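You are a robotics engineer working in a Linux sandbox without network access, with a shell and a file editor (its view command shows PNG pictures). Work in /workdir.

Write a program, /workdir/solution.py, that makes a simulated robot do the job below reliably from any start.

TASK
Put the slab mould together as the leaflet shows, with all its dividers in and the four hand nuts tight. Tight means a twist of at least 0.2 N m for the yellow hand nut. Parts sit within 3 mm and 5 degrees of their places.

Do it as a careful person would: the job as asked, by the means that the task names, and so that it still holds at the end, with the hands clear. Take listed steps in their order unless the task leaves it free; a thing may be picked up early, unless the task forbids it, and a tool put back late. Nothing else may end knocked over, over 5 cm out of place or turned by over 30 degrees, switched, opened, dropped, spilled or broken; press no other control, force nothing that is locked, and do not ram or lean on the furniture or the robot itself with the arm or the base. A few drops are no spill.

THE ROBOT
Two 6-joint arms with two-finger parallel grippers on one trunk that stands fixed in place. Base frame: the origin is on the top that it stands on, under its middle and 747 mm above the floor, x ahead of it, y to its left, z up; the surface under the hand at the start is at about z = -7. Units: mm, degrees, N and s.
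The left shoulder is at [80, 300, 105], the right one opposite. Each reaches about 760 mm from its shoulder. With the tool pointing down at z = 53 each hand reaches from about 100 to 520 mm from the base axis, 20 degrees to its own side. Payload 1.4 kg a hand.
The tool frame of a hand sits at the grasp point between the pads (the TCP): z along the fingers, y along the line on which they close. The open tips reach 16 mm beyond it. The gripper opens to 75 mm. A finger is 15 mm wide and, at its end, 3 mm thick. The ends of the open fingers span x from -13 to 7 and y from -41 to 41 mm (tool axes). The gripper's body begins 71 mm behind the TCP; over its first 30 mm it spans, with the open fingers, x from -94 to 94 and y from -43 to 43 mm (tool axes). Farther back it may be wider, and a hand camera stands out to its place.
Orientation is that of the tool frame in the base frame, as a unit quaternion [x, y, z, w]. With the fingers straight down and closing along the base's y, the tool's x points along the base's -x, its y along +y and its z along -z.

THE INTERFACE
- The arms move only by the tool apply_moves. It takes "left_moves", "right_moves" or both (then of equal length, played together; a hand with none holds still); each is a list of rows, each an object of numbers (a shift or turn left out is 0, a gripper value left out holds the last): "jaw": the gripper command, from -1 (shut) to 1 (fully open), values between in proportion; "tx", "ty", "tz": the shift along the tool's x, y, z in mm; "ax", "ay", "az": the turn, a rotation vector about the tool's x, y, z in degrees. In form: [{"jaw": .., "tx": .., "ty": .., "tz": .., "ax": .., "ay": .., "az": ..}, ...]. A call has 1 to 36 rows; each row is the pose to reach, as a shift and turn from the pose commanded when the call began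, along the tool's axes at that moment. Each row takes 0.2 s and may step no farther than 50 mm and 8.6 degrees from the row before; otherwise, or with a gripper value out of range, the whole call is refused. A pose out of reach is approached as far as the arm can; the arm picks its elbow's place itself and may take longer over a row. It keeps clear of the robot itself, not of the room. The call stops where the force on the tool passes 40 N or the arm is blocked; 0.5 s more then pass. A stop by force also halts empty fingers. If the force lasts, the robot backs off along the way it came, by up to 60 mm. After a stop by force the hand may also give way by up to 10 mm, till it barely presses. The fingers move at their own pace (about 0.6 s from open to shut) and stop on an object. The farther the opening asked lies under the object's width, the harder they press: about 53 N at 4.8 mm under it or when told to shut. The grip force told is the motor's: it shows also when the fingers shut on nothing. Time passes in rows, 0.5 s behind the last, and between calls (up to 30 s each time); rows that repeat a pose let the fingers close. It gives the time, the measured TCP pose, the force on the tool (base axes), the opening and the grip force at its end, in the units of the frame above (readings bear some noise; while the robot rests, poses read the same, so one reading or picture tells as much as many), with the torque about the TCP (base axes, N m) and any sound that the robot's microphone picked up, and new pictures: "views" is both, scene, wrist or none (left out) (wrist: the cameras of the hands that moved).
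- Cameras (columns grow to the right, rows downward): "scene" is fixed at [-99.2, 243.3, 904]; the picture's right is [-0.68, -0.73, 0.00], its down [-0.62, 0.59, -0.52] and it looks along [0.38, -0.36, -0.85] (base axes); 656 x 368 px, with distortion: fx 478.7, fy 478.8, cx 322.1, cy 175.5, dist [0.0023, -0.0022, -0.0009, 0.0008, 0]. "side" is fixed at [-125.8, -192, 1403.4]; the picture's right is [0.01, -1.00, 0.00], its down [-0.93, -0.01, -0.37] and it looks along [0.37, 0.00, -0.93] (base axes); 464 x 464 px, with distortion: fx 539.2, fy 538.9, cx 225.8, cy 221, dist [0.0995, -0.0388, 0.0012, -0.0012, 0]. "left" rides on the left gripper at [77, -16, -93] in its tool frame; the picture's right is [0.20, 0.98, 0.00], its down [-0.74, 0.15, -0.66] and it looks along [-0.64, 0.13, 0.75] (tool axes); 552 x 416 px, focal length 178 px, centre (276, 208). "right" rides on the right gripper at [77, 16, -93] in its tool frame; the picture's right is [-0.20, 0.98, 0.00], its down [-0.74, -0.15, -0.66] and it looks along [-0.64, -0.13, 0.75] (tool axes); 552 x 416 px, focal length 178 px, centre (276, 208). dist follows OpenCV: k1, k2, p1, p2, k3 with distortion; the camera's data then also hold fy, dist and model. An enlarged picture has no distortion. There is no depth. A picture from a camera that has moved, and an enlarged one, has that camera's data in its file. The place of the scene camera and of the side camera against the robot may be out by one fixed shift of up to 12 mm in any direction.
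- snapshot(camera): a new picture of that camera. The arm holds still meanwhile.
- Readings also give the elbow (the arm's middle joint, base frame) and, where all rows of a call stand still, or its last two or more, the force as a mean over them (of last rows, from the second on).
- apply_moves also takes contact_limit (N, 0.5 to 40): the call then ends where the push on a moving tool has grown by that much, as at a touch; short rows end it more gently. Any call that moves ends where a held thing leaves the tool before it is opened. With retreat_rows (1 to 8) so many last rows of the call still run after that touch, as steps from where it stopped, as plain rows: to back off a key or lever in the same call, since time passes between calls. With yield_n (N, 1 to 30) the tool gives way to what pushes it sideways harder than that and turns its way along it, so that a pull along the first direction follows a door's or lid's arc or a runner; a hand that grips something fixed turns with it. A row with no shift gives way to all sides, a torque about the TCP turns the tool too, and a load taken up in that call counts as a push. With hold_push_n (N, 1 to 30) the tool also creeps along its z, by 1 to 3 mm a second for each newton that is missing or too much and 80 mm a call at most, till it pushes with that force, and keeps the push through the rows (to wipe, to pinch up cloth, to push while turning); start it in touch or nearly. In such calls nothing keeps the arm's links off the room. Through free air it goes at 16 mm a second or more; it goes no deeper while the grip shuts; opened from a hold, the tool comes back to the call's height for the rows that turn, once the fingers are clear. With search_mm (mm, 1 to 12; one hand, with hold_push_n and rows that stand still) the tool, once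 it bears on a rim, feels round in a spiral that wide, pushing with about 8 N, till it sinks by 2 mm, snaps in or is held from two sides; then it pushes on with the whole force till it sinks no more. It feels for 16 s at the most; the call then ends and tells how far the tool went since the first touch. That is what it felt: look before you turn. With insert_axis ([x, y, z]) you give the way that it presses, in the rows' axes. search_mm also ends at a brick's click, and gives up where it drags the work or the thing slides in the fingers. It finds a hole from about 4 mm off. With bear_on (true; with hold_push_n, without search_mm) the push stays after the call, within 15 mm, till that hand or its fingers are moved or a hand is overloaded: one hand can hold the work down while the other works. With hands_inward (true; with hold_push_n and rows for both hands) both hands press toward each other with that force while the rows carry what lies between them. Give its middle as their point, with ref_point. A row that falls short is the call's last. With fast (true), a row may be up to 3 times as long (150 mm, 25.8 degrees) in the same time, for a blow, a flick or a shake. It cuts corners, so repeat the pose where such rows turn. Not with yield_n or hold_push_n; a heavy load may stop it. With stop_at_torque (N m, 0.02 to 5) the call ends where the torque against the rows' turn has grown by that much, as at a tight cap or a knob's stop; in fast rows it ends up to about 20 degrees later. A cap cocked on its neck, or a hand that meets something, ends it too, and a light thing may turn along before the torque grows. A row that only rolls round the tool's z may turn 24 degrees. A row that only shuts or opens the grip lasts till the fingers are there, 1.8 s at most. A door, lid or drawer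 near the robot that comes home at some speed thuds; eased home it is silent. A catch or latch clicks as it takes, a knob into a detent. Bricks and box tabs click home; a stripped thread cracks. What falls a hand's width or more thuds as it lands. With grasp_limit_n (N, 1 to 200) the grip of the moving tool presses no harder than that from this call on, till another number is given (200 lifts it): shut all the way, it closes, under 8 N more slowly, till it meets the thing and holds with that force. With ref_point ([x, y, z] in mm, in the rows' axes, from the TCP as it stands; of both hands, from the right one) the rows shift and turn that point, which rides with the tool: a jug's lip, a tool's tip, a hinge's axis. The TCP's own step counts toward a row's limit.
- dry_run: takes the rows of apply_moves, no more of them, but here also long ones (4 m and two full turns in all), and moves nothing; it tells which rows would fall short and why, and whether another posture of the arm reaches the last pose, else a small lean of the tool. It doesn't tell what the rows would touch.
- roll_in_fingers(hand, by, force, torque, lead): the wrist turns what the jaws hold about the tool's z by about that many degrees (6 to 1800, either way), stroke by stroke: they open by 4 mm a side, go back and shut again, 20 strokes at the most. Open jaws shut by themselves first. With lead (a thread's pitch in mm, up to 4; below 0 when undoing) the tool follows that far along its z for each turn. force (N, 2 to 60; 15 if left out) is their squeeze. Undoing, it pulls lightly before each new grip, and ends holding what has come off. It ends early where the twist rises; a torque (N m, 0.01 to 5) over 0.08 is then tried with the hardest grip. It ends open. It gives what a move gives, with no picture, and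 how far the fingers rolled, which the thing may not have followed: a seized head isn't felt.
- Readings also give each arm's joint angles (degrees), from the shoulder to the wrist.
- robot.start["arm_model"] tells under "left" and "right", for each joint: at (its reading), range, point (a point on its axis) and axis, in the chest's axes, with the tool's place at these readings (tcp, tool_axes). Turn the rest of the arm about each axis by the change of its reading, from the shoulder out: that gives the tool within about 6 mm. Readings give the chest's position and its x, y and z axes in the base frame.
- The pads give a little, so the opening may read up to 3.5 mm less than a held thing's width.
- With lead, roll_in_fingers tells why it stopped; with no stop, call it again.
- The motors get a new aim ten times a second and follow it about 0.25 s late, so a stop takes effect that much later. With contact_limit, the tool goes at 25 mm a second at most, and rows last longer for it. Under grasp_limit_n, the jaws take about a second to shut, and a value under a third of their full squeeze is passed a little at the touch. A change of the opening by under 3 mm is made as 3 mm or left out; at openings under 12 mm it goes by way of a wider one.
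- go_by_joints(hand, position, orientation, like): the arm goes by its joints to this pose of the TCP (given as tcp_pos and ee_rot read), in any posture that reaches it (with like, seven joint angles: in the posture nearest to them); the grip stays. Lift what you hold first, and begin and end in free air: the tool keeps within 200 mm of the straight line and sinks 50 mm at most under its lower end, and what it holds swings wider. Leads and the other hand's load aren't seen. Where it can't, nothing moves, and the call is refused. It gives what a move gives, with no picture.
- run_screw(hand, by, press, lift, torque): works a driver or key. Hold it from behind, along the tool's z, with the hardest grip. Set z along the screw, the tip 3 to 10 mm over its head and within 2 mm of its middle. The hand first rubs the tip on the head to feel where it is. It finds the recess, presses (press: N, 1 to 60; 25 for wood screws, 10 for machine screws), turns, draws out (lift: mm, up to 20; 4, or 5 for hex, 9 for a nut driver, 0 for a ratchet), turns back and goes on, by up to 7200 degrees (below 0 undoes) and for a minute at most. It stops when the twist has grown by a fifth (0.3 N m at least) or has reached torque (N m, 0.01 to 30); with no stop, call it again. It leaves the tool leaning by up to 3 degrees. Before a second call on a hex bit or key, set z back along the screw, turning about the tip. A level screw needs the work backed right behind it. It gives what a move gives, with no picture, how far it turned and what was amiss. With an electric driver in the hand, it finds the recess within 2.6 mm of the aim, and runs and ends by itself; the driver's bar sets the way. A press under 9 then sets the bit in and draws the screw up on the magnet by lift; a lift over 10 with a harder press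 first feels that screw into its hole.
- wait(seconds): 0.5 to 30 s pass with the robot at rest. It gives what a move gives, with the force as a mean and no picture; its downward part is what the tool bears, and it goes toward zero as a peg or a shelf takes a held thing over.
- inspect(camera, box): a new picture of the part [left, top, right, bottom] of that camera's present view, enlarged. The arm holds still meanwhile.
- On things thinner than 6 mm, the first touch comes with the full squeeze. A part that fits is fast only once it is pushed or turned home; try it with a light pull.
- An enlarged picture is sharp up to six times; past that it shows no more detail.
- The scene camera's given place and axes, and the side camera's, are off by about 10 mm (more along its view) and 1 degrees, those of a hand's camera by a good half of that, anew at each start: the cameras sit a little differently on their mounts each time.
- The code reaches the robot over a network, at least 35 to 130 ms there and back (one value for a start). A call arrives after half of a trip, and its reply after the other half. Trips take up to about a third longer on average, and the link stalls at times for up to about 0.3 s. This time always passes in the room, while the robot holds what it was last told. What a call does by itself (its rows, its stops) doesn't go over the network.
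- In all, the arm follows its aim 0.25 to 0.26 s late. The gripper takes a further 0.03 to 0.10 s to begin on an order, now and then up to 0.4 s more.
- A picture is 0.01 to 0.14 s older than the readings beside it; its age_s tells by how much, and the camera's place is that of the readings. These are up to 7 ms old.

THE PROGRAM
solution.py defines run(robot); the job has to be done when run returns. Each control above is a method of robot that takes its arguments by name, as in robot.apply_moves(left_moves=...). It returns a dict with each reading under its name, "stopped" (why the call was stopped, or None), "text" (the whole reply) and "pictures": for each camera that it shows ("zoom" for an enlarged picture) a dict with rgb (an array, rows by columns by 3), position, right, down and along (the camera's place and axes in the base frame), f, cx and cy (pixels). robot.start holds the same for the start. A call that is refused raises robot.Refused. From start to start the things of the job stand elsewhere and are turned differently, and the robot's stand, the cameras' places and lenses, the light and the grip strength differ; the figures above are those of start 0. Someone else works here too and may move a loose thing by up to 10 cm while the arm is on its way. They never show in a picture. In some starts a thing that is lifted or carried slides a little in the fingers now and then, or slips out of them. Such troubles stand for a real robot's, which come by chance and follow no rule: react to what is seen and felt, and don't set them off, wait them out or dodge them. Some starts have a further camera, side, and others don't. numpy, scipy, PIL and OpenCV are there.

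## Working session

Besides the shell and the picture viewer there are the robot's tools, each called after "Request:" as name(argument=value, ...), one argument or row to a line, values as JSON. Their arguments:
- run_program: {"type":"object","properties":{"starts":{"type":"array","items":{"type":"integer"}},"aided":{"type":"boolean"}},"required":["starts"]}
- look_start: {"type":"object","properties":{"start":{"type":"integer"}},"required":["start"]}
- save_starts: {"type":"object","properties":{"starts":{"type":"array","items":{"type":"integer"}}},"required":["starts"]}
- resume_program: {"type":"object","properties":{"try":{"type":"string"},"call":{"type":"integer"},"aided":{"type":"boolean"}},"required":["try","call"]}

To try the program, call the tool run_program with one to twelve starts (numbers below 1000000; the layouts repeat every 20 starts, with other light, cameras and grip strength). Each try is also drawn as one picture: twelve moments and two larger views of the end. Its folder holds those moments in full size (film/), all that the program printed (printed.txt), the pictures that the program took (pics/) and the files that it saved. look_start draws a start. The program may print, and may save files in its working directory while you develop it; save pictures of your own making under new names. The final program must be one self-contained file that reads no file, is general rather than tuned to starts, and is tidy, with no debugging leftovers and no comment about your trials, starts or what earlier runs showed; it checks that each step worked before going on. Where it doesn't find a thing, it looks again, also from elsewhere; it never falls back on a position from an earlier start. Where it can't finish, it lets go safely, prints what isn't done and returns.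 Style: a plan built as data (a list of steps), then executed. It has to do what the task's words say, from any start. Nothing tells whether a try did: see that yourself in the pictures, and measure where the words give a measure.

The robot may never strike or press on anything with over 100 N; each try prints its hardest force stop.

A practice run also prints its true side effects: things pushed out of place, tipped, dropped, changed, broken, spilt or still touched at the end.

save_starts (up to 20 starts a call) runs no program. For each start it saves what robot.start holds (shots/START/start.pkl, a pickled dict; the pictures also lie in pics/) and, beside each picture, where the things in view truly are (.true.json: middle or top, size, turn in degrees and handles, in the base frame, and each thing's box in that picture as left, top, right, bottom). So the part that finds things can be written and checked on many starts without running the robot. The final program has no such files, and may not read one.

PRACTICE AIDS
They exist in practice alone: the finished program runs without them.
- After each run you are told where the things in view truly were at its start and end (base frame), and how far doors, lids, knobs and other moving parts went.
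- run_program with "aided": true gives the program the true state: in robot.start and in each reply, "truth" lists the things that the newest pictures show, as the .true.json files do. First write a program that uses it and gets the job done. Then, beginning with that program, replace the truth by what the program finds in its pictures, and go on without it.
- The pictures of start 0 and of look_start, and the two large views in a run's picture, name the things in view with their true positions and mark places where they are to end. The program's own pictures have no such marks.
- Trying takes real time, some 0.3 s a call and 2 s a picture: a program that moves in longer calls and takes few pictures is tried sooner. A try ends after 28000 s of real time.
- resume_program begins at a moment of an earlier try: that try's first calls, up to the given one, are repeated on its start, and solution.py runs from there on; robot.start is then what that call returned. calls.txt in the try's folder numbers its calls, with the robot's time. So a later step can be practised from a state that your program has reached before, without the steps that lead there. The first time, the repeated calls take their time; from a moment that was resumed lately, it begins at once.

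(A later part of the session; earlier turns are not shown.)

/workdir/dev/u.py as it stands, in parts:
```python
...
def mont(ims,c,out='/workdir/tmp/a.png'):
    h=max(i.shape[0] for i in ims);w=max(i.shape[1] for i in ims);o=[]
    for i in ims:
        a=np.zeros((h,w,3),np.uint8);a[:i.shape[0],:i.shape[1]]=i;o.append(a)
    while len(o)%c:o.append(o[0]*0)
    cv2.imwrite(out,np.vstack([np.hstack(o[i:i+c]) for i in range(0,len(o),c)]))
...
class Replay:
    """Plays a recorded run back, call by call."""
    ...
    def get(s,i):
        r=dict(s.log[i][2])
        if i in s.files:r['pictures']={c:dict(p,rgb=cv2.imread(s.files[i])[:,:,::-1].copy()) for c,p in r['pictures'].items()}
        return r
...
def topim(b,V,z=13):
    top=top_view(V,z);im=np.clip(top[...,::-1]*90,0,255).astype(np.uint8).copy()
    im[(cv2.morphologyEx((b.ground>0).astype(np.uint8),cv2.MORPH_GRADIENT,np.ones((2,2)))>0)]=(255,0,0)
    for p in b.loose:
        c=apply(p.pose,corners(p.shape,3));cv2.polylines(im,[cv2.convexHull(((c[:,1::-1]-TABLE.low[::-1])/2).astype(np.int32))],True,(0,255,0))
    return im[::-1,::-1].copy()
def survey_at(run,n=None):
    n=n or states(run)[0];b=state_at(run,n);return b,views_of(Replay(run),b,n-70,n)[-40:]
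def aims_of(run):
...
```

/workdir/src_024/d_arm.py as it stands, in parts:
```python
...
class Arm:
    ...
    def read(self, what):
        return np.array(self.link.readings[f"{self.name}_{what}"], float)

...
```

View /workdir/tmp/b.png

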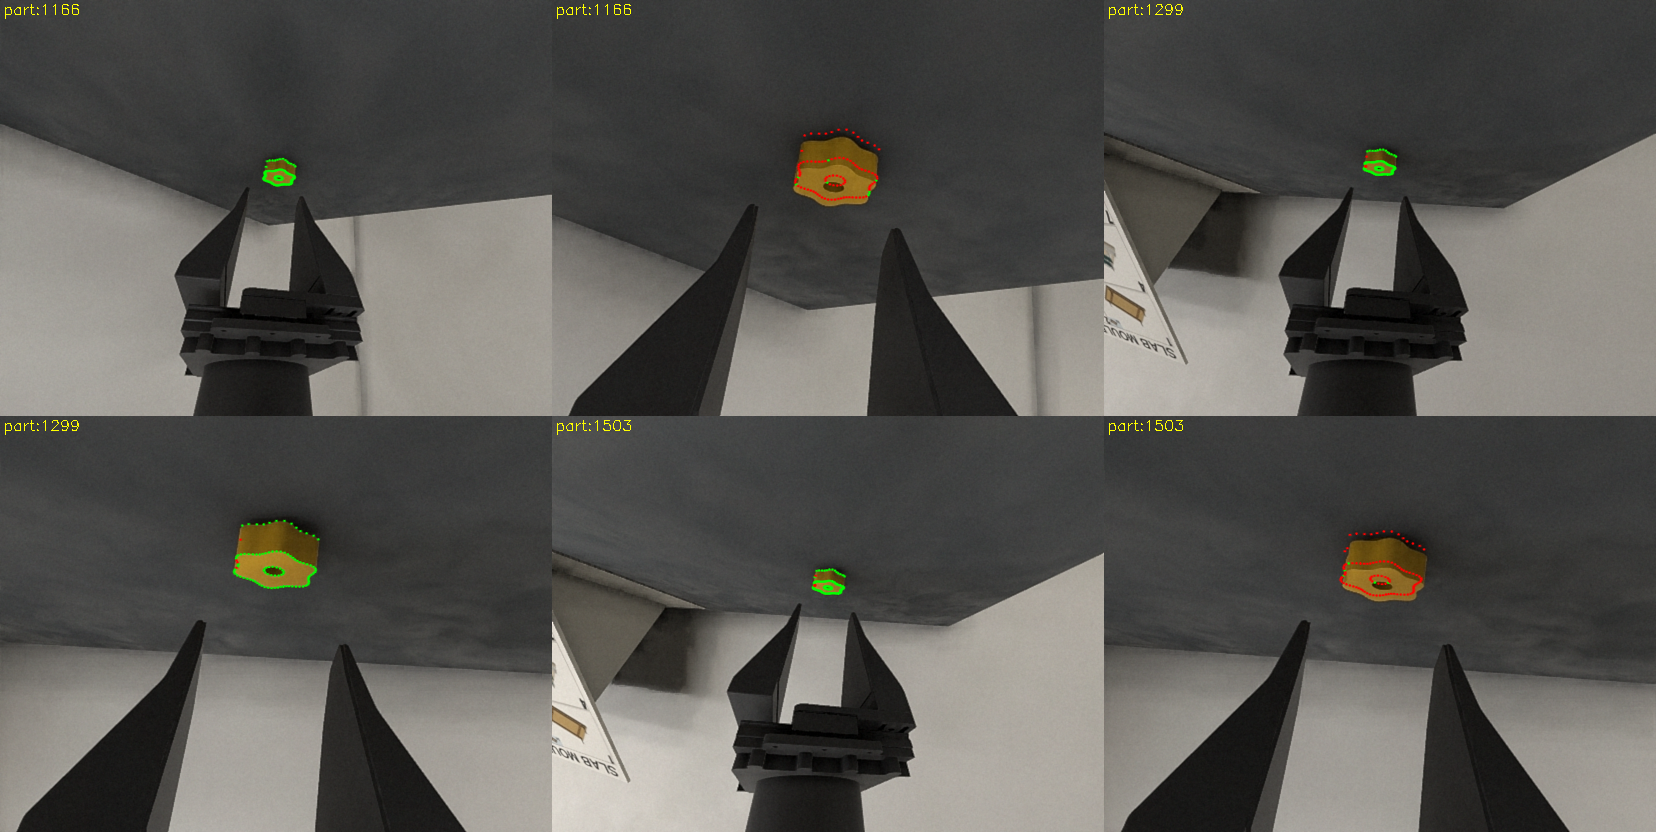

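```bash
cd /workdir && python3 -c "
exec(open('dev/u.py').read())
R=Replay('024_start91')
for a,b in ((1162,1168),(1295,1305),(1499,1505)):
  for i in range(a,b):
    n,k,r=R.log[i]
    print(i+1,n,r.get('time'),r.get('left_tcp_pos'),r.get('left_joint angles'),[ (p['position'],p.get('age_s')) for p in r.get('pictures',{}).values()], [x for x in r if x not in('pictures',)][:4])
print(R.log[1164][2]['text'])
for i,s,q,rd,r in aims_of('024_start91'):
    if i in(1164,1297,1501,1325,1336,1346): print(i,q[-4:],rd)
"; cat src/c_vision.py | sed -n 1,75p
```

```text
1163 inspect None None None [(array([  51.5, -530.9,  276.4]), 0.087)] ['stopped', 'text', '2.91 times; it has an f, cx and cy of its own']
1164 apply_moves 1190.8 [545.8, 559.7, 34.3] [-26.9, 51.6, 0.0, 52.5, 48.7, 97.2, 12.6] [] ['stopped', 'text', 'time', 'left_tcp_pos']
1165 snapshot None None None [(array([473.2, 475.4,  75. ]), 0.107)] ['stopped', 'text', 'taken']
1166 inspect None None None [(array([472.9, 475.7,  74.7]), 0.111)] ['stopped', 'text', '2.65 times; it has an f, cx and cy of its own']
1167 apply_moves 1192.0 [545.1, 559.1, 31.0] [-26.9, 51.6, 0.0, 53.1, 48.3, 97.1, 12.4] [] ['stopped', 'text', 'time', 'left_tcp_pos']
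1168 apply_moves 1195.0 [545.0, 558.3, 121.5] [-26.9, 53.5, 0.0, 29.4, 67.5, 97.0, 12.4] [] ['stopped', 'text', 'time', 'left_tcp_pos']
1296 apply_moves 1334.7 [126.2, 504.6, 185.9] [-60.5, -19.7, 0.0, 107.4, 85.2, 89.9, -100.3] [] ['stopped', 'text', 'time', 'left_tcp_pos']
1297 apply_moves 1349.9 [541.8, 568.2, 39.3] [-34.5, 54.7, 0.0, 46.5, 56.5, 61.2, -47.6] [] ['stopped', 'text', 'time', 'left_tcp_pos']
1298 snapshot None None None [(array([429.1, 592.1,  68. ]), 0.107)] ['stopped', 'text', 'taken']
1299 inspect None None None [(array([429.1, 592.1,  68.1]), 0.101)] ['stopped', 'text', '2.65 times; it has an f, cx and cy of its own']
1300 apply_moves 1351.1 [543.2, 567.7, 37.0] [-34.4, 55.3, 0.0, 45.9, 56.6, 61.3, -47.0] [] ['stopped', 'text', 'time', 'left_tcp_pos']
1301 apply_moves 1352.1 [544.8, 567.8, 17.0] [-34.3, 55.3, 0.0, 50.6, 51.6, 61.3, -46.9] [] ['stopped', 'text', 'time', 'left_tcp_pos']
1302 apply_moves 1354.5 [544.0, 565.1, 8.9] [-34.1, 55.7, 0.0, 51.5, 50.9, 61.4, -46.5] [] ['stopped', 'text', 'time', 'left_tcp_pos']
1303 apply_moves 1357.0 [544.4, 567.5, 11.2] [-34.3, 55.7, 0.0, 51.1, 51.0, 61.3, -46.6] [] ['stopped', 'text', 'time', 'left_tcp_pos']
1304 apply_moves 1358.2 [543.9, 567.5, 10.6] [-34.3, 55.7, 0.0, 51.3, 51.0, 61.3, -46.6] [] ['stopped', 'text', 'time', 'left_tcp_pos']
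1305 apply_moves 1359.2 [542.8, 566.6, 18.5] [-34.3, 55.8, 0.0, 49.1, 53.5, 61.3, -46.6] [] ['stopped', 'text', 'time', 'left_tcp_pos']
1500 apply_moves 1590.1 [126.6, 503.4, 185.6] [-60.2, -19.9, 0.0, 107.6, 85.3, 90.0, -100.4] [] ['stopped', 'text', 'time', 'left_tcp_pos']
1501 apply_moves 1604.2 [542.4, 568.9, 40.0] [-34.5, 54.6, 0.0, 46.8, 56.0, 61.4, -46.7] [] ['stopped', 'text', 'time', 'left_tcp_pos']
1502 snapshot None None None [(array([428.3, 590.7,  65.9]), 0.094)] ['stopped', 'text', 'taken']
1503 inspect None None None [(array([428.3, 590.7,  65.5]), 0.087)] ['stopped', 'text', '2.65 times; it has an f, cx and cy of its own']
1504 apply_moves 1605.5 [541.3, 569.2, 42.8] [-34.6, 54.6, 0.0, 46.0, 56.9, 61.4, -46.8] [] ['stopped', 'text', 'time', 'left_tcp_pos']
1505 apply_moves 1608.4 [540.0, 568.8, 121.7] [-34.6, 55.2, 0.0, 27.6, 71.4, 61.4, -46.9] [] ['stopped', 'text', 'time', 'left_tcp_pos']
taken
1164 [[-27.19  50.08  41.52  61.38  97.32  12.67]
 [-27.19  50.87  47.01  55.09  97.32  12.67]
 [-27.19  51.67  52.49  48.8   97.32  12.67]
 [-27.19  51.67  52.49  48.8   97.32  12.67]] [-26.9  51.6  52.5  48.7  97.2  12.6]
1297 [[-34.33  54.91  36.5   66.91  61.08 -47.25]
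 [-34.31  54.71  42.28  61.31  61.09 -47.23]
 [-34.28  54.52  48.06  55.71  61.09 -47.21]
 [-34.28  54.52  48.06  55.71  61.09 -47.21]] [-34.5  54.7  46.5  56.5  61.2 -47.6]
1325 [[45.6  25.68 86.32 31.78 90.46  2.13]
 [46.21 26.31 85.74 32.33 91.14  2.84]
 [45.63 25.71 86.4  31.67 90.63  2.36]
 [45.93 26.01 86.1  31.97 90.93  2.66]] [46.  25.5 85.8 32.1 91.1  2.4]
1336 [[45.49 25.72 86.27 31.71 89.98  1.78]
 [46.13 26.37 85.65 32.28 90.8   2.65]
 [45.57 25.77 86.32 31.62 90.44  2.37]
 [45.87 26.07 86.02 31.92 90.74  2.67]] [46.  25.6 85.8 31.8 90.7  2.4]
1346 [[45.42 25.66 86.36 31.72 89.83  1.62]
 [46.07 26.34 85.71 32.3  90.75  2.64]
 [45.53 25.73 86.39 31.65 90.52  2.51]
 [45.83 26.03 86.09 31.95 90.82  2.81]] [46.1 25.5 86.  31.3 91.   2.6]
1501 [[-34.33  55.45  35.53  66.86  61.47 -46.25]
 [-34.3   55.2   41.42  61.19  61.49 -46.21]
 [-34.27  54.95  47.31  55.53  61.5  -46.18]
 [-34.27  54.95  47.31  55.53  61.5  -46.18]] [-34.5  54.6  46.8  56.   61.4 -46.7]


# ---------------------------------------------------------------- pictures and edge fitting

GREY = np.array([0.30, 0.59, 0.11])
# For each material, the mix of red, green and blue in which it outshines what lies around it.
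CONTRAST = {
    "wood": (1.0, 0.0, -0.75),
    "white": (-0.2, 0.2, 1.0),
    "teal": (-1.0, 0.5, 0.5),
    "pink": (0.7, -1.4, 0.7),
    "rust": (1.2, -1.5, 0.3),
    "yellow": (0.0, 1.0, -1.0),
    "black": (-0.4, -0.4, -0.2),
}

Body = namedtuple("Body", "shape pose")
Fit = namedtuple("Fit", "pose cov support count")


class View:
    """A picture, with the pose of its camera in the frame in which things are to be fitted."""

    def __init__(self, picture):
        self.rgb = np.array(picture["rgb"], np.float32)
        self.f = float(picture["f"])
        self.centre = np.array([picture["cx"], picture["cy"]], float) - 0.5
        self.size = np.array(self.rgb.shape[1::-1])
        u, _, vt = np.linalg.svd(np.array([picture[k] for k in ("right", "down", "along")], float).T)
        self.pose = pose(u @ vt, picture["position"])
        self.screens = []

    def pixels(self, points):
        """Pixels of points given in the camera's frame."""
        return points[..., :2] / np.maximum(points[..., 2:], 1.0) * self.f + self.centre

    def project(self, points):
        return self.pixels(apply(inv(self.pose), points))

    def shows(self, pixels, margin=3):
        return ((pixels >= margin) & (pixels <= self.size - 1 - margin)).all(-1)

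    def rays(self, pixels):
        flat = (np.asarray(pixels, float) - self.centre) / self.f
        return np.concatenate([flat, np.ones_like(flat[..., :1])], -1) @ self.pose[:3, :3].T

    def on_level(self, pixels, z):
        rays = self.rays(pixels)
        return self.pose[:3, 3] + rays * (z - self.pose[2, 3]) / np.minimum(rays[..., 2:], -1e-3)

    def colours(self, pixels):
        grid = np.asarray(pixels, np.float32)
        taken = cv2.remap(self.rgb, grid.reshape(len(grid), -1, 2), None, cv2.INTER_LINEAR,
                          borderMode=cv2.BORDER_REPLICATE)
        return taken.reshape(grid.shape[:-1] + (3,))


def unhidden(eye, points, bodies):
    free = np.ones(len(points), bool)
    for body in bodies:
        back = inv(body.pose)
        free[free] = ~body.shape.hides(apply(back, eye), apply(back, points[free]))
    return free


class Edges:
    """The visible edge samples of some bodies in one view, and the picture's profile across each."""

    def __init__(self, view, bodies, X, stride=1):
        self.view = view
        self.to_camera = inv(view.pose)
        C = self.to_camera @ X
        eye = inv(C)[:3, 3]
        samples = np.concatenate([b.shape.samples[::stride] @ b.pose[:3, :3].T for b in bodies])
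        owner = np.concatenate([np.full(len(b.shape.samples[::stride]), i) for i, b in enumerate(bodies)])
```

View /workdir/tmp/a.png

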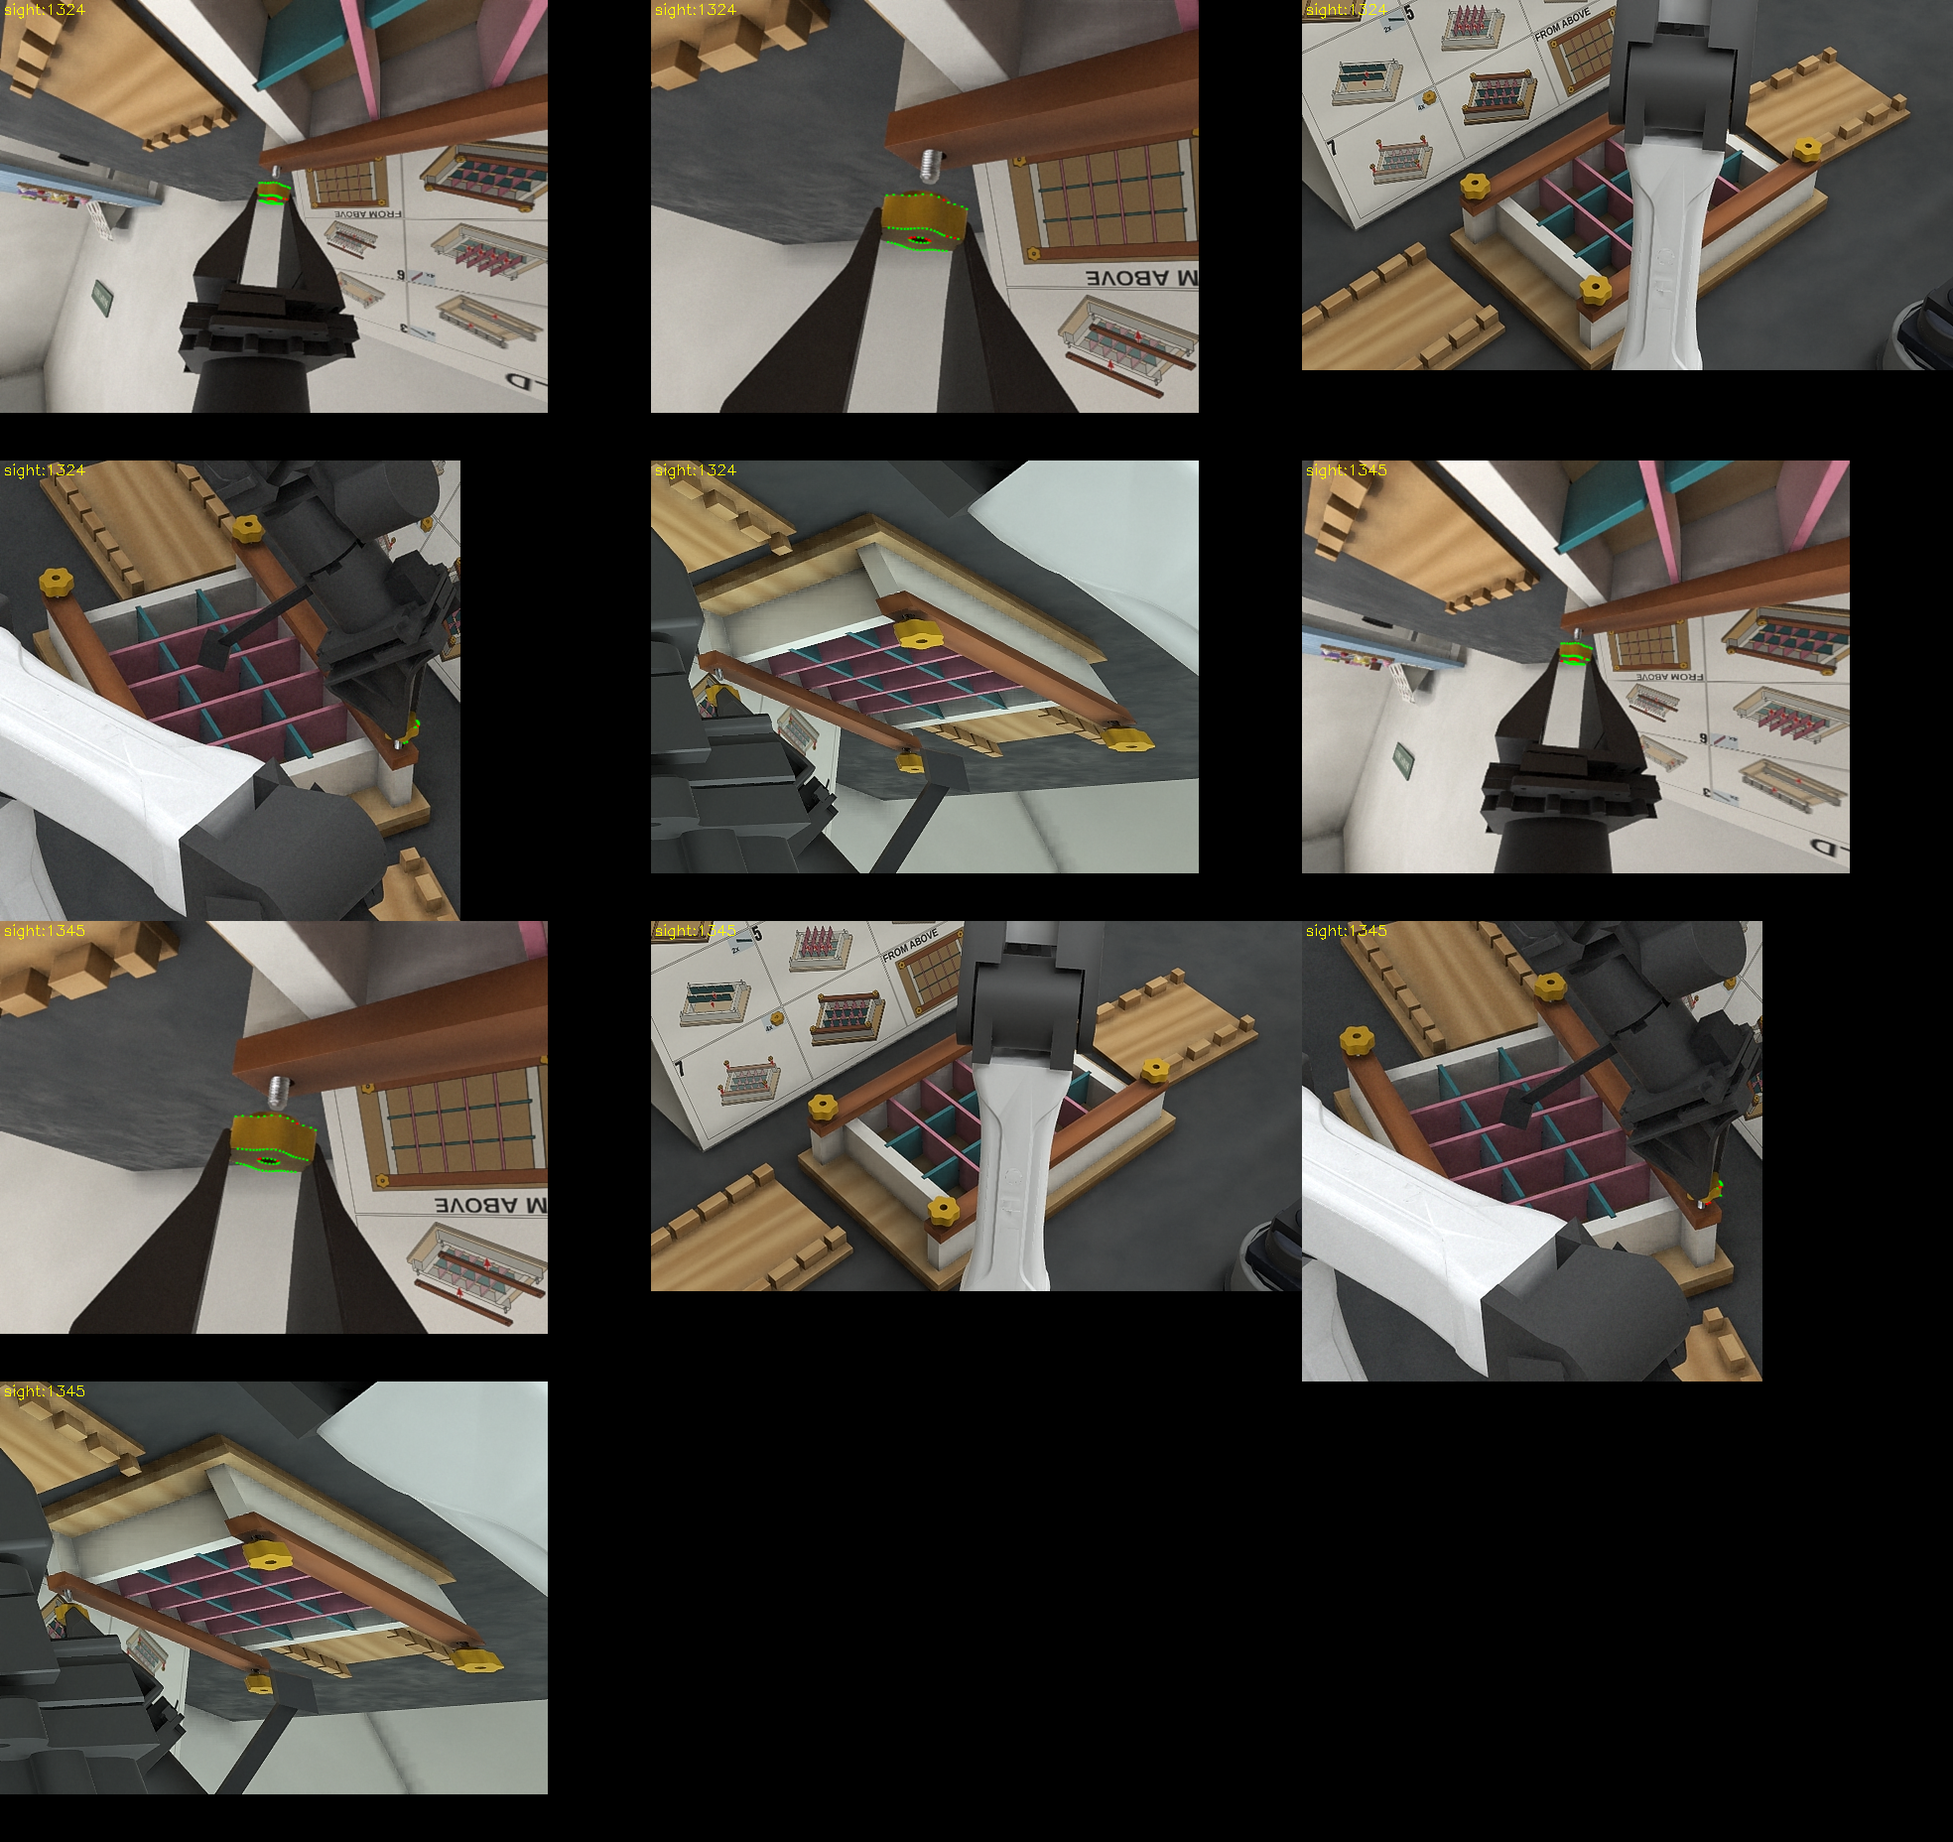

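```bash
cd /workdir && cat > dev/bare.py <<'E'
exec(open('/workdir/dev/u.py').read())
ims=[]
for run in sys.argv[1:]:
    b,V=survey_at(run);im=topim(b,V,0);m=b.bare[::-1,::-1]>0;o=im.copy();o[m]=o[m]*.6+np.array([0,0,100]);ims+=[im,o]
mont(ims,2)
E
python3 dev/bare.py 024_start80 024_start91 024_start83; sed -n 1,40p src/e_survey.py
```

```text
# ---------------------------------------------------------------- finding the plate and learning the arms

TABLE_TINT = np.array([0.97, 1.0, 1.03])


class Grid:
    """Square cells over the table; the first index runs along x."""

    def __init__(self, cell, low=(-40, -920), high=(780, 920)):
        self.cell, self.low = cell, np.array(low, float)
        self.xy = np.stack(np.meshgrid(*[np.arange(a, b, cell) for a, b in zip(low, high)], indexing="ij"), -1)
        self.shape = self.xy.shape[:2]

    def points(self, z):
        return np.dstack([self.xy, np.full(self.shape, z)])

    def place(self, index):
        return self.low + self.cell * np.asarray(index, float)

    def window(self, xy, radius):
        return tuple(slice(*np.maximum((c + np.array([-radius, radius])) / self.cell, 0).astype(int))
                     for c in xy[:2] - self.low)

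    def paint(self, image, points, value):
        """Fills the outline of the points."""
        outline = np.round((points[:, 1::-1] - self.low[::-1]) / self.cell * 16).astype(np.int32)
        return cv2.fillConvexPoly(image, cv2.convexHull(outline), float(value), shift=4)

    def at(self, values, xy):
        index = np.clip(np.round((xy[..., :2] - self.low) / self.cell).astype(int), 0, np.subtract(self.shape, 1))
        return values[index[..., 0], index[..., 1]]


def hue_sat_value(rgb):
    return np.moveaxis(cv2.cvtColor(np.asarray(rgb, np.float32), cv2.COLOR_RGB2HSV), -1, 0)


def plate_in(view):
```

View /workdir/tmp/a.png

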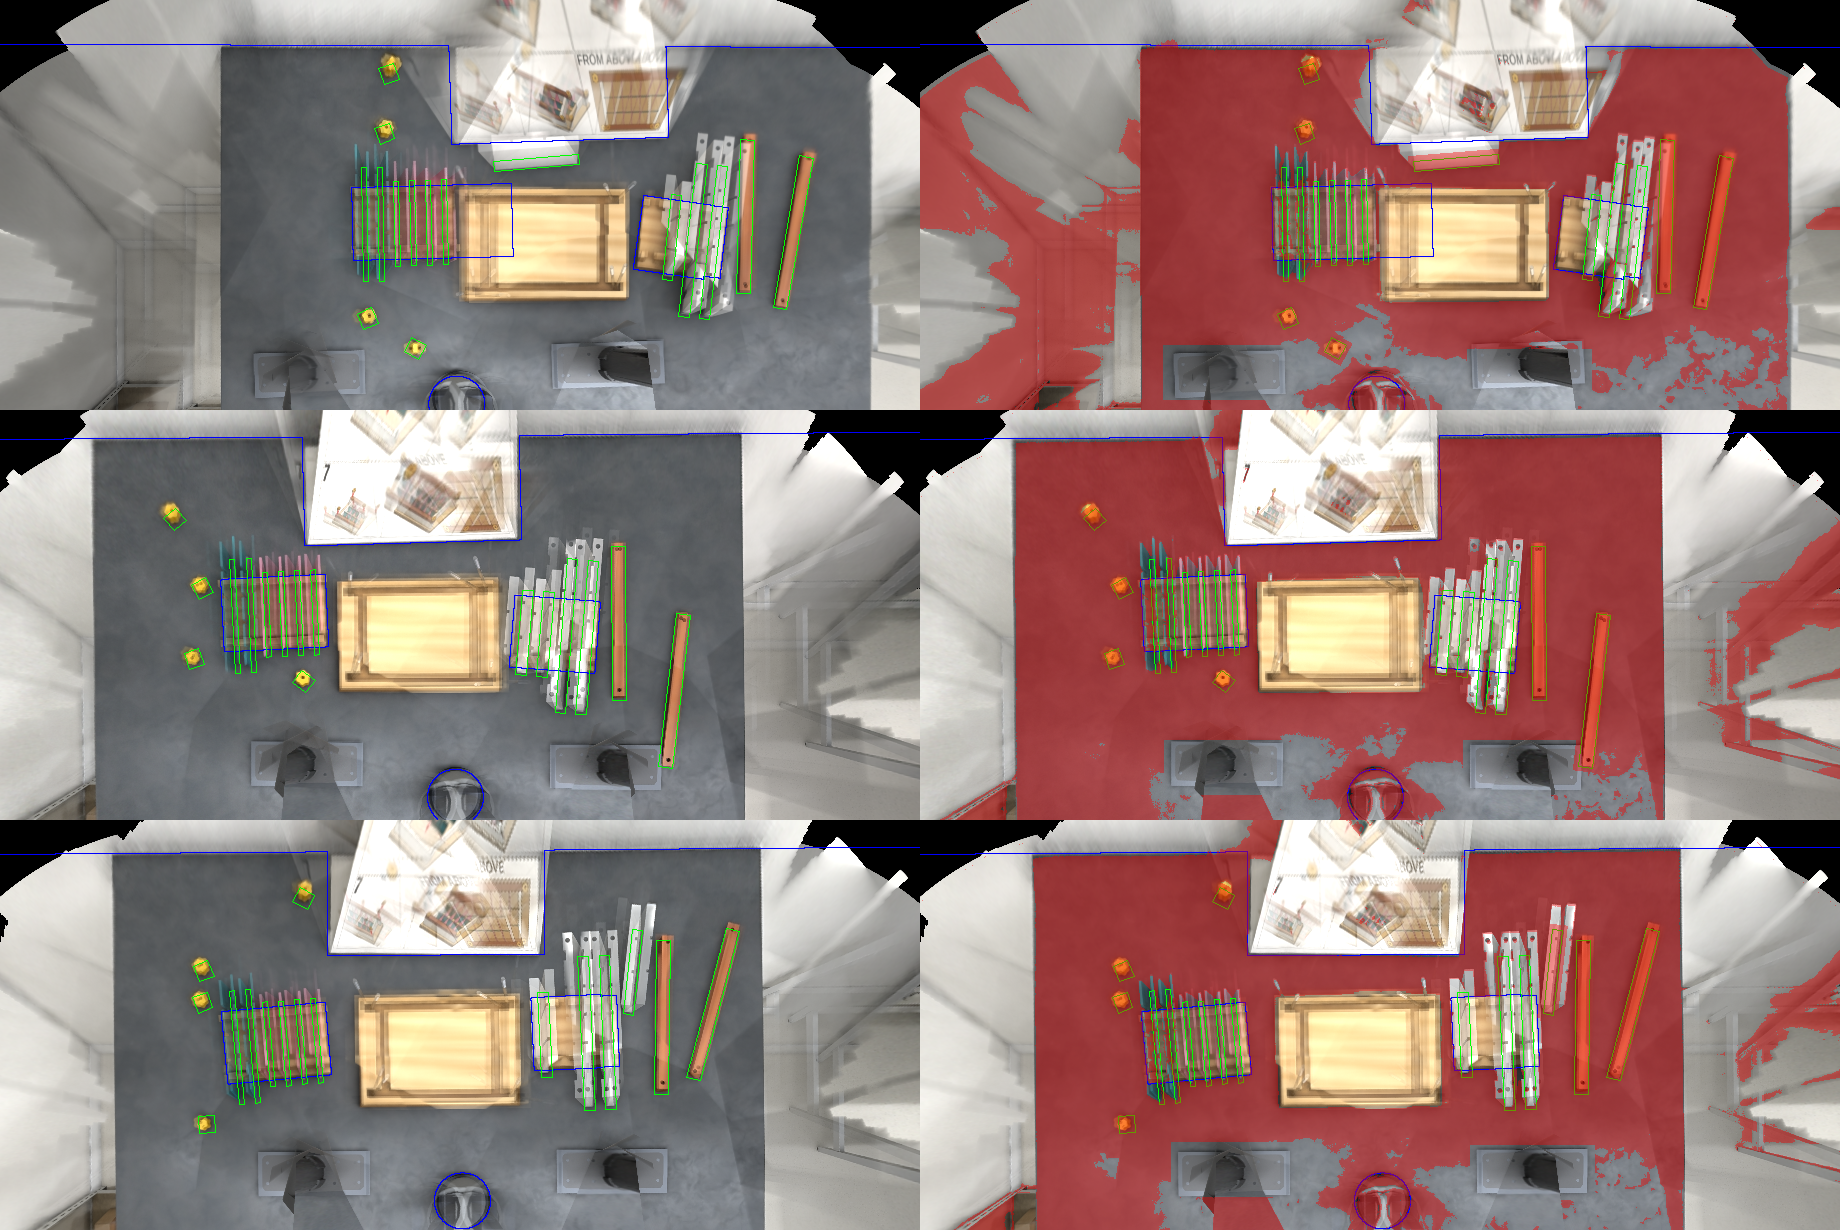

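```bash
cd /workdir && grep -h "set down" runs/02[14]_*/notes.txt | sed 's/[][]/ /g' | awk '{printf "%s ",$6}'; echo; grep "set down" runs/024_start80/notes.txt; sed -n 40,190p src/e_survey.py; sed -n 75,190p src/c_vision.py
```

```text
1.4 2.68 1.09 0.34 -0.48 -0.29 0.92 1.44 4.16 1.38 1.3 0.75 2.55 -0.1 -0.09 -0.53 1.48 0.05 -2.63 0.5 -0.43 0.48 -0.24 -0.19 -0.01 1. 0.28 0.52 -0.03 1.02 0.06 0.49 3.82 0.22 0.06 1.04 0.62 -0.07 -0.35 -0.44 0.51 0.06 4.07 
216 set down [ 0.55  0.45  0.05 -0.08  0.03 -0.03]
234 set down [ 1.16  0.36 -2.63  0.    0.31  0.14]
def plate_in(view):
    """The plate's rough pose in a fixed camera's picture: the largest patch of bright wood of its size."""
    grid = Grid(4.0, (0, -650), (700, 650))
    pixels = view.project(grid.points(PLATE_TOP))
    hue, sat, value = hue_sat_value(view.colours(pixels))
    wood = (np.abs(hue - 38) < 11) & (sat > 0.28) & view.shows(pixels)
    if wood.sum() < 500:
        return []
    wood = (wood * np.minimum(value / np.percentile(value[wood], 70), 1) ** 2).astype(np.float32)
    span = np.arange(-55, 56) * grid.cell
    patch = np.stack(np.meshgrid(span, span, [0], indexing="ij"), -1)[:, :, 0]
    found = []
    for yaw in range(0, 180, 2):
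        x, y, _ = np.abs(np.moveaxis(apply(turn(z=-yaw), patch), -1, 0))
        groove = ((np.abs(y - 86.5) < 8) & (x < 151)) | ((np.abs(x - 115.5) < 8) & (y < 80))
        pattern = np.where((x < 162) & (y < 106), 1.0 - 2.5 * groove, -1.0 * ((x < 178) & (y < 122)))
        match = cv2.filter2D(wood, -1, pattern.astype(np.float32), borderType=cv2.BORDER_CONSTANT)
        found.append((match.max(), yaw, np.unravel_index(match.argmax(), grid.shape)))
    return [shift(*grid.place(index)) @ turn(z=yaw) for _, yaw, index in sorted(found, reverse=True)[:3]]


def box_round(view, points, margin):
    pixels = view.project(points)
    return np.r_[np.maximum(pixels.min(0) - margin, 0), np.minimum(pixels.max(0) + margin, view.size)]


def corners(shape, margin=0.0):
    return np.array(list(itertools.product(*zip(shape.low - margin, shape.high + margin))))


def find_plate(link, least_support):
    fits = []
    for camera in link.fixed_cameras:
        view = link.view(camera)
        guesses = plate_in(view)
        if guesses:
            close = link.view(camera, box_round(view, apply(guesses[0], corners(PLATE)), 12))
            fits += [fit_pose([close], [Body(PLATE, HERE)], guess, spread(8, 8, 0.1, 0.6, 0.6, 2)) for guess in guesses]
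    fits = [fit for fit in fits if fit.support > least_support and fit.count > 150]
    if not fits:
        return None
    best = max(fits, key=lambda fit: fit.support).pose
    return shift(*best[:2, 3]) @ turn(z=yaw_of(best))


def locate_camera(arm, views, bodies, frame, doubt=2.0):
    """Fits bodies of known pose to the hand's views. Gives the fit, and the camera's pose that follows from it."""
    to_frame = inv(frame) @ views[0].pose
    fit = fit_pose(views, bodies, frame, carried(to_frame, doubt * arm.camera_cov(views[0].state)))
    return fit, frame @ inv(fit.pose) @ views[0].pose


def learn_from_plate(arm, views, plate):
    bodies = [Body(PLATE, HERE)]
    for view in views:
        arm.place_view(view)
    fit, camera = locate_camera(arm, views, bodies, plate, 1.0 if len(arm.sightings) < 1 else 3.0)
    for view in views:
        arm.place_view(view, camera)
        view.screens.append(Body(STUD_SET, plate))
    fit = fit_pose(views, bodies, plate, spread(20, 20, 20, 8, 8, 8), search=0)
    if fit.support < 0.72 or fit.count < (350 if len(arm.sightings) < 2 else 200):
        return False
    to_camera = inv(camera) @ fit.pose
    arm.add_sighting(views[0].state, plate @ inv(to_camera), carried(to_camera, fit.cov))
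    return True


def colour_cast(views, plate):
    """A camera's tint, taking the table round the plate for grey."""
    ring = np.array([(x, y, 0) for x in range(-300, 301, 10) for y in range(-250, 251, 10)])
    ring = apply(plate, ring[(np.abs(ring[:, :2]) > PLATE.high[:2] + 15).any(1)])
    tints = [np.zeros((1, 3))]
    for view in views:
        pixels = view.project(ring)
        seen = view.shows(pixels) & unhidden(view.pose[:3, 3], ring, view.screens + [Body(PLATE, plate)])
        colours = view.colours(pixels)[seen]
        tints.append(np.log((colours[colours.max(1) < 150] + 1) / TABLE_TINT))
    tints = np.concatenate(tints)
    tints -= tints.mean(1, keepdims=True)
    usual = np.zeros(3)
    for width in (0.3, 0.15, 0.08, 0.05, 0.05):
        usual = np.average(tints, 0, np.exp(-np.square((tints - usual) / width).sum(1)) + 1e-12)
    return np.exp(usual)


def high_postures(arm, plate):
    """Many postures with the hand well above everything on the table, on the plate's side of the arm."""
    rng = np.random.default_rng(0)
    count = 6000
    places = rng.uniform((170, -220, 135), (390, 220, 200), (count, 3))
    places[:, 1] += np.clip(plate[1, 3] + 60 * arm.side, 300 * arm.side - 300, 300 * arm.side + 300)
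    T = tool_pose(places, rng.uniform(-150, 150, count), rng.uniform(-8, 28, count), rng.uniform(-15, 15, count))
    q = arm.joints_for(T)
    return q[(leeway(q) > 3) & (q[:, 1] > -25)]


def plate_viewpoints(arm, plate):
    """The high postures from which the hand's camera sees most of the plate."""
    q = high_postures(arm, plate)
    marks = np.c_[apply(plate, PLATE.samples[::12, 0]), np.ones(len(PLATE.samples[::12]))]
    x, y, z, _ = np.moveaxis(inv(arm.tool(q) @ arm.mount()) @ marks.T, 1, 0)
    seen = ((np.abs(x) < 1.2 * z) & (y > -1.1 * z) & (y < -0.2 * z)).mean(1)
    best = np.argsort(-seen)[:150]
    return list(q[best[seen[best] > 0.6 * seen.max()]])


def fingertip_viewpoints(arm, plate):
    """The high postures in which the hand's camera sees the fingertips against the plate."""
    q = high_postures(arm, plate)
    T = inv(plate) @ arm.tool(q)
    eye = (T @ arm.mount())[:, :3, 3:]
    rays = (T @ np.array([(5, s * 30, z, 1) for s in (1, -1) for z in (22, -5)]).T)[:, :3] - eye
    spots = eye + rays * (PLATE_TOP - eye[:, 2:]) / np.minimum(rays[:, 2:], -1e-3)
    return q[np.argsort((np.abs(spots[:, :2]) - [[107], [78]]).max((1, 2)))[:6]]


def learn_arm(arm, plate):
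    """Looks at the plate from the postures that tell most, till the arm's errors are known."""
    def sight_from(posture):
        arm.swing((arm.aimed_joints() + posture) / 2 - (0, 8, 0, 0, 0, 0), posture)
        views = arm.look(AHEAD)
        if learn_from_plate(arm, views, plate):
            taken.append(views[0])

    taken = []
    postures = plate_viewpoints(arm, plate)
    slopes = [arm.camera_slopes(q) for q in postures]
    arm.jaw = 50.0
    for _ in range(min(24, len(postures))):
        gain = [np.linalg.slogdet(J @ arm.errors_cov @ J.T + arm.play())[1] for J in slopes]
        choice = int(np.argmax(gain)) if arm.sightings else 0
        slopes.pop(choice)
        sight_from(postures.pop(choice))
        if len(arm.sightings) >= 10:
            break
    if len(arm.sightings) < 6:
        raise Trouble(f"the {arm.name} hand's camera did not make out the plate")
    arm.cast = colour_cast(taken, plate)
    for posture in fingertip_viewpoints(arm, plate):
        sight_from(posture)
        if arm.sight_fingertips():
            break
        owner = np.concatenate([np.full(len(b.shape.samples[::stride]), i) for i, b in enumerate(bodies)])
        samples[:, 0] += np.array([b.pose[:3, 3] for b in bodies])[owner]
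        sight = eye - samples[:, 0]
        facing = np.einsum("nij,nj->ni", samples[:, 2:], sight / norm(sight, axis=1, keepdims=True))
        local = apply(C, samples[:, 0])
        keep = (local[:, 2] > 15) & view.shows(view.pixels(local)) & (facing.max(1) > 0.1)
        lifted = samples[keep, 0] + 0.03 * (samples[keep, 2] + samples[keep, 3])
        screens = [Body(s.shape, inv(X) @ s.pose) for s in view.screens]
        keep[keep] = unhidden(eye, lifted, screens + list(bodies))
        samples, facing, local, owner = samples[keep], facing[keep], local[keep], owner[keep]

        pixels = view.pixels(local)
        along = view.pixels(local + 0.1 * samples[:, 1] @ C[:3, :3].T) - pixels
        along /= norm(along, axis=1, keepdims=True) + 1e-12
        across = along[:, ::-1] * (1, -1)
        # On an outline the part outshines its ground. Where both faces show, the upper one is the brighter,
        # except on a nut, which is small enough to lie in the hand's shadow.
        crease = facing.min(1) > 0.04
        height = samples[:, 2:, 2]
        bright = np.where(crease, height.argmax(1), facing.argmax(1))
        inward = -samples[np.arange(len(samples)), 3 - bright]
        side = ((view.pixels(local + 0.1 * inward @ C[:3, :3].T) - pixels) * across).sum(1)
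        usable = ~crease | (height.max(1) > 0.7)
        mix = np.where(crease[:, None], GREY, np.array([CONTRAST[b.shape.material] for b in bodies])[owner])
        self.points, self.owner, self.mix = samples[usable, 0], owner[usable], mix[usable]
        self.either_way = (crease & np.array([b.shape is NUT for b in bodies])[owner])[usable]
        self.pixels, self.along = pixels[usable], along[usable]
        self.across = (across * np.where(side < 0, -1, 1)[:, None])[usable]

    def offsets(self, X):
        """How far each sample moves across its edge under pose X, and the slope of that by a twist."""
        C = self.to_camera @ X
        local = apply(C, self.points)
        moved = ((self.view.pixels(local) - self.pixels) * self.across).sum(1)
        depth = np.maximum(local[:, 2:], 1.0)
        slope = np.c_[self.across, -(self.across * local[:, :2] / depth).sum(1)] * self.view.f / depth @ C[:3, :3]
        return moved, np.c_[slope, np.radians(np.cross(self.points, slope))]

    def candidates(self, reach, count=4):
        """The places and strengths of the best steps of the right sign across each sample."""
        steps = np.arange(-reach - 2, reach + 2.1, 0.5)
        grid = (self.pixels[:, None, None] + self.across[:, None, None] * steps[:, None]
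                + self.along[:, None, None] * np.array([-1.0, 0.0, 1.0])[:, None, None])
        profile = self.view.colours(grid).mean(1)
        rise = (profile[:, 4:] + profile[:, 3:-1] - profile[:, 1:-3] - profile[:, :-4]) / 3
        signed = np.einsum("nkc,nc->nk", rise, self.mix)[:, 1:-1]
        signed[self.either_way] = np.abs(signed[self.either_way])
        size = norm(rise, axis=2)
        before, at, after = size[:, :-2], size[:, 1:-1], size[:, 2:]
        peak = (at >= before) & (at > after) & (signed > 1.5) & (at > 5) & self.view.shows(grid[:, 1, 3:-3], 1)
        strength = np.where(peak, signed / (np.abs(signed) + 4), 0)
        place = steps[3:-3] + 0.25 * (before - after) / np.minimum(before - 2 * at + after, -1e-6)
        best = np.argsort(-strength, axis=1)[:, :count]
        strength = np.take_along_axis(strength, best, 1)
        return np.where(strength > 0, np.take_along_axis(place, best, 1), 1e3), strength


def nearest_steps(places, strengths, moved, width):
    """Residual and robust weight of the step that suits each sample best."""
    gap = places - moved[..., None]
    weight = strengths / (1 + (gap / width) ** 2) ** 2
    best = weight.argmax(-1)[..., None]
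    return np.take_along_axis(gap, best, -1)[..., 0], np.take_along_axis(weight, best, -1)[..., 0]


def search_pose(views, bodies, X, cov, tries=60):
    """Many guesses round X slide onto the pictures' edges; the best supported one wins."""
    found = []
    for view in views:
        edges = Edges(view, bodies, X, stride=1 + sum(len(b.shape.samples) for b in bodies) // 900)
        if len(edges.points) >= 8:
            J = edges.offsets(X)[1]
            sigma = np.percentile(np.sqrt(np.einsum("ni,ij,nj->n", J, cov, J)), 80)
            found.append((J, np.full(len(J), sigma), *edges.candidates(int(np.clip(3 * sigma, 4, 45)), 5)))
    if not found:
        return X
    J, sigmas, places, strengths = map(np.concatenate, zip(*found))
    stiffness = inv(cov)
    d = np.random.default_rng(0).normal(size=(tries, 6)) @ np.linalg.cholesky(cov).T * 1.2
    d[0] = 0
    for width in np.geomspace(np.maximum(2.0, 0.9 * sigmas), 1.5, 8):
        gap, weight = nearest_steps(places, strengths, d @ J.T, width[:, None])
        weight = weight / width ** 2
        H = (weight[:, None] * J.T) @ J + stiffness
        d = d + np.linalg.solve(H, ((weight * gap) @ J - d @ stiffness)[..., None])[..., 0]
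    score = nearest_steps(places, strengths, d @ J.T, 1.5)[1].sum(1) - 0.3 * ((d @ stiffness) * d).sum(1)
    return X @ twist(d[score.argmax()])


def fit_pose(views, bodies, guess, cov, search=1):
    """The pose that lays the bodies' edges on those in the views, starting from an uncertain guess.

    The rough search for it uses so many of the first views.
    """
    X = guess
    if search:
        X = search_pose(views[:search], bodies, X, cov)
        X = search_pose(views[:search], bodies, X, cov / 4, tries=20)
    H = stiffness = inv(cov)
    for reach, widths in ((5, (3.0, 2.0, 1.5)), (3, (1.5, 1.0, 1.0))):
        sets = [e for e in (Edges(v, bodies, X) for v in views) if len(e.points)]
        if not sets:
            return Fit(guess, cov, 0.0, 0)
        places, strengths = map(np.concatenate, zip(*[e.candidates(reach, 2) for e in sets]))
        for width in widths:
            moved, J = map(np.concatenate, zip(*[e.offsets(X) for e in sets]))
            gap, weight = nearest_steps(places, strengths, moved, width)
            H = J.T @ (J * weight[:, None]) + stiffness
            X = X @ twist(np.linalg.solve(H, J.T @ (weight * gap) - stiffness @ untwist(inv(guess) @ X)))
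    found = np.abs(gap) < 0.8
    return Fit(X, inv(H), float(found.mean()), int(found.sum()))
```

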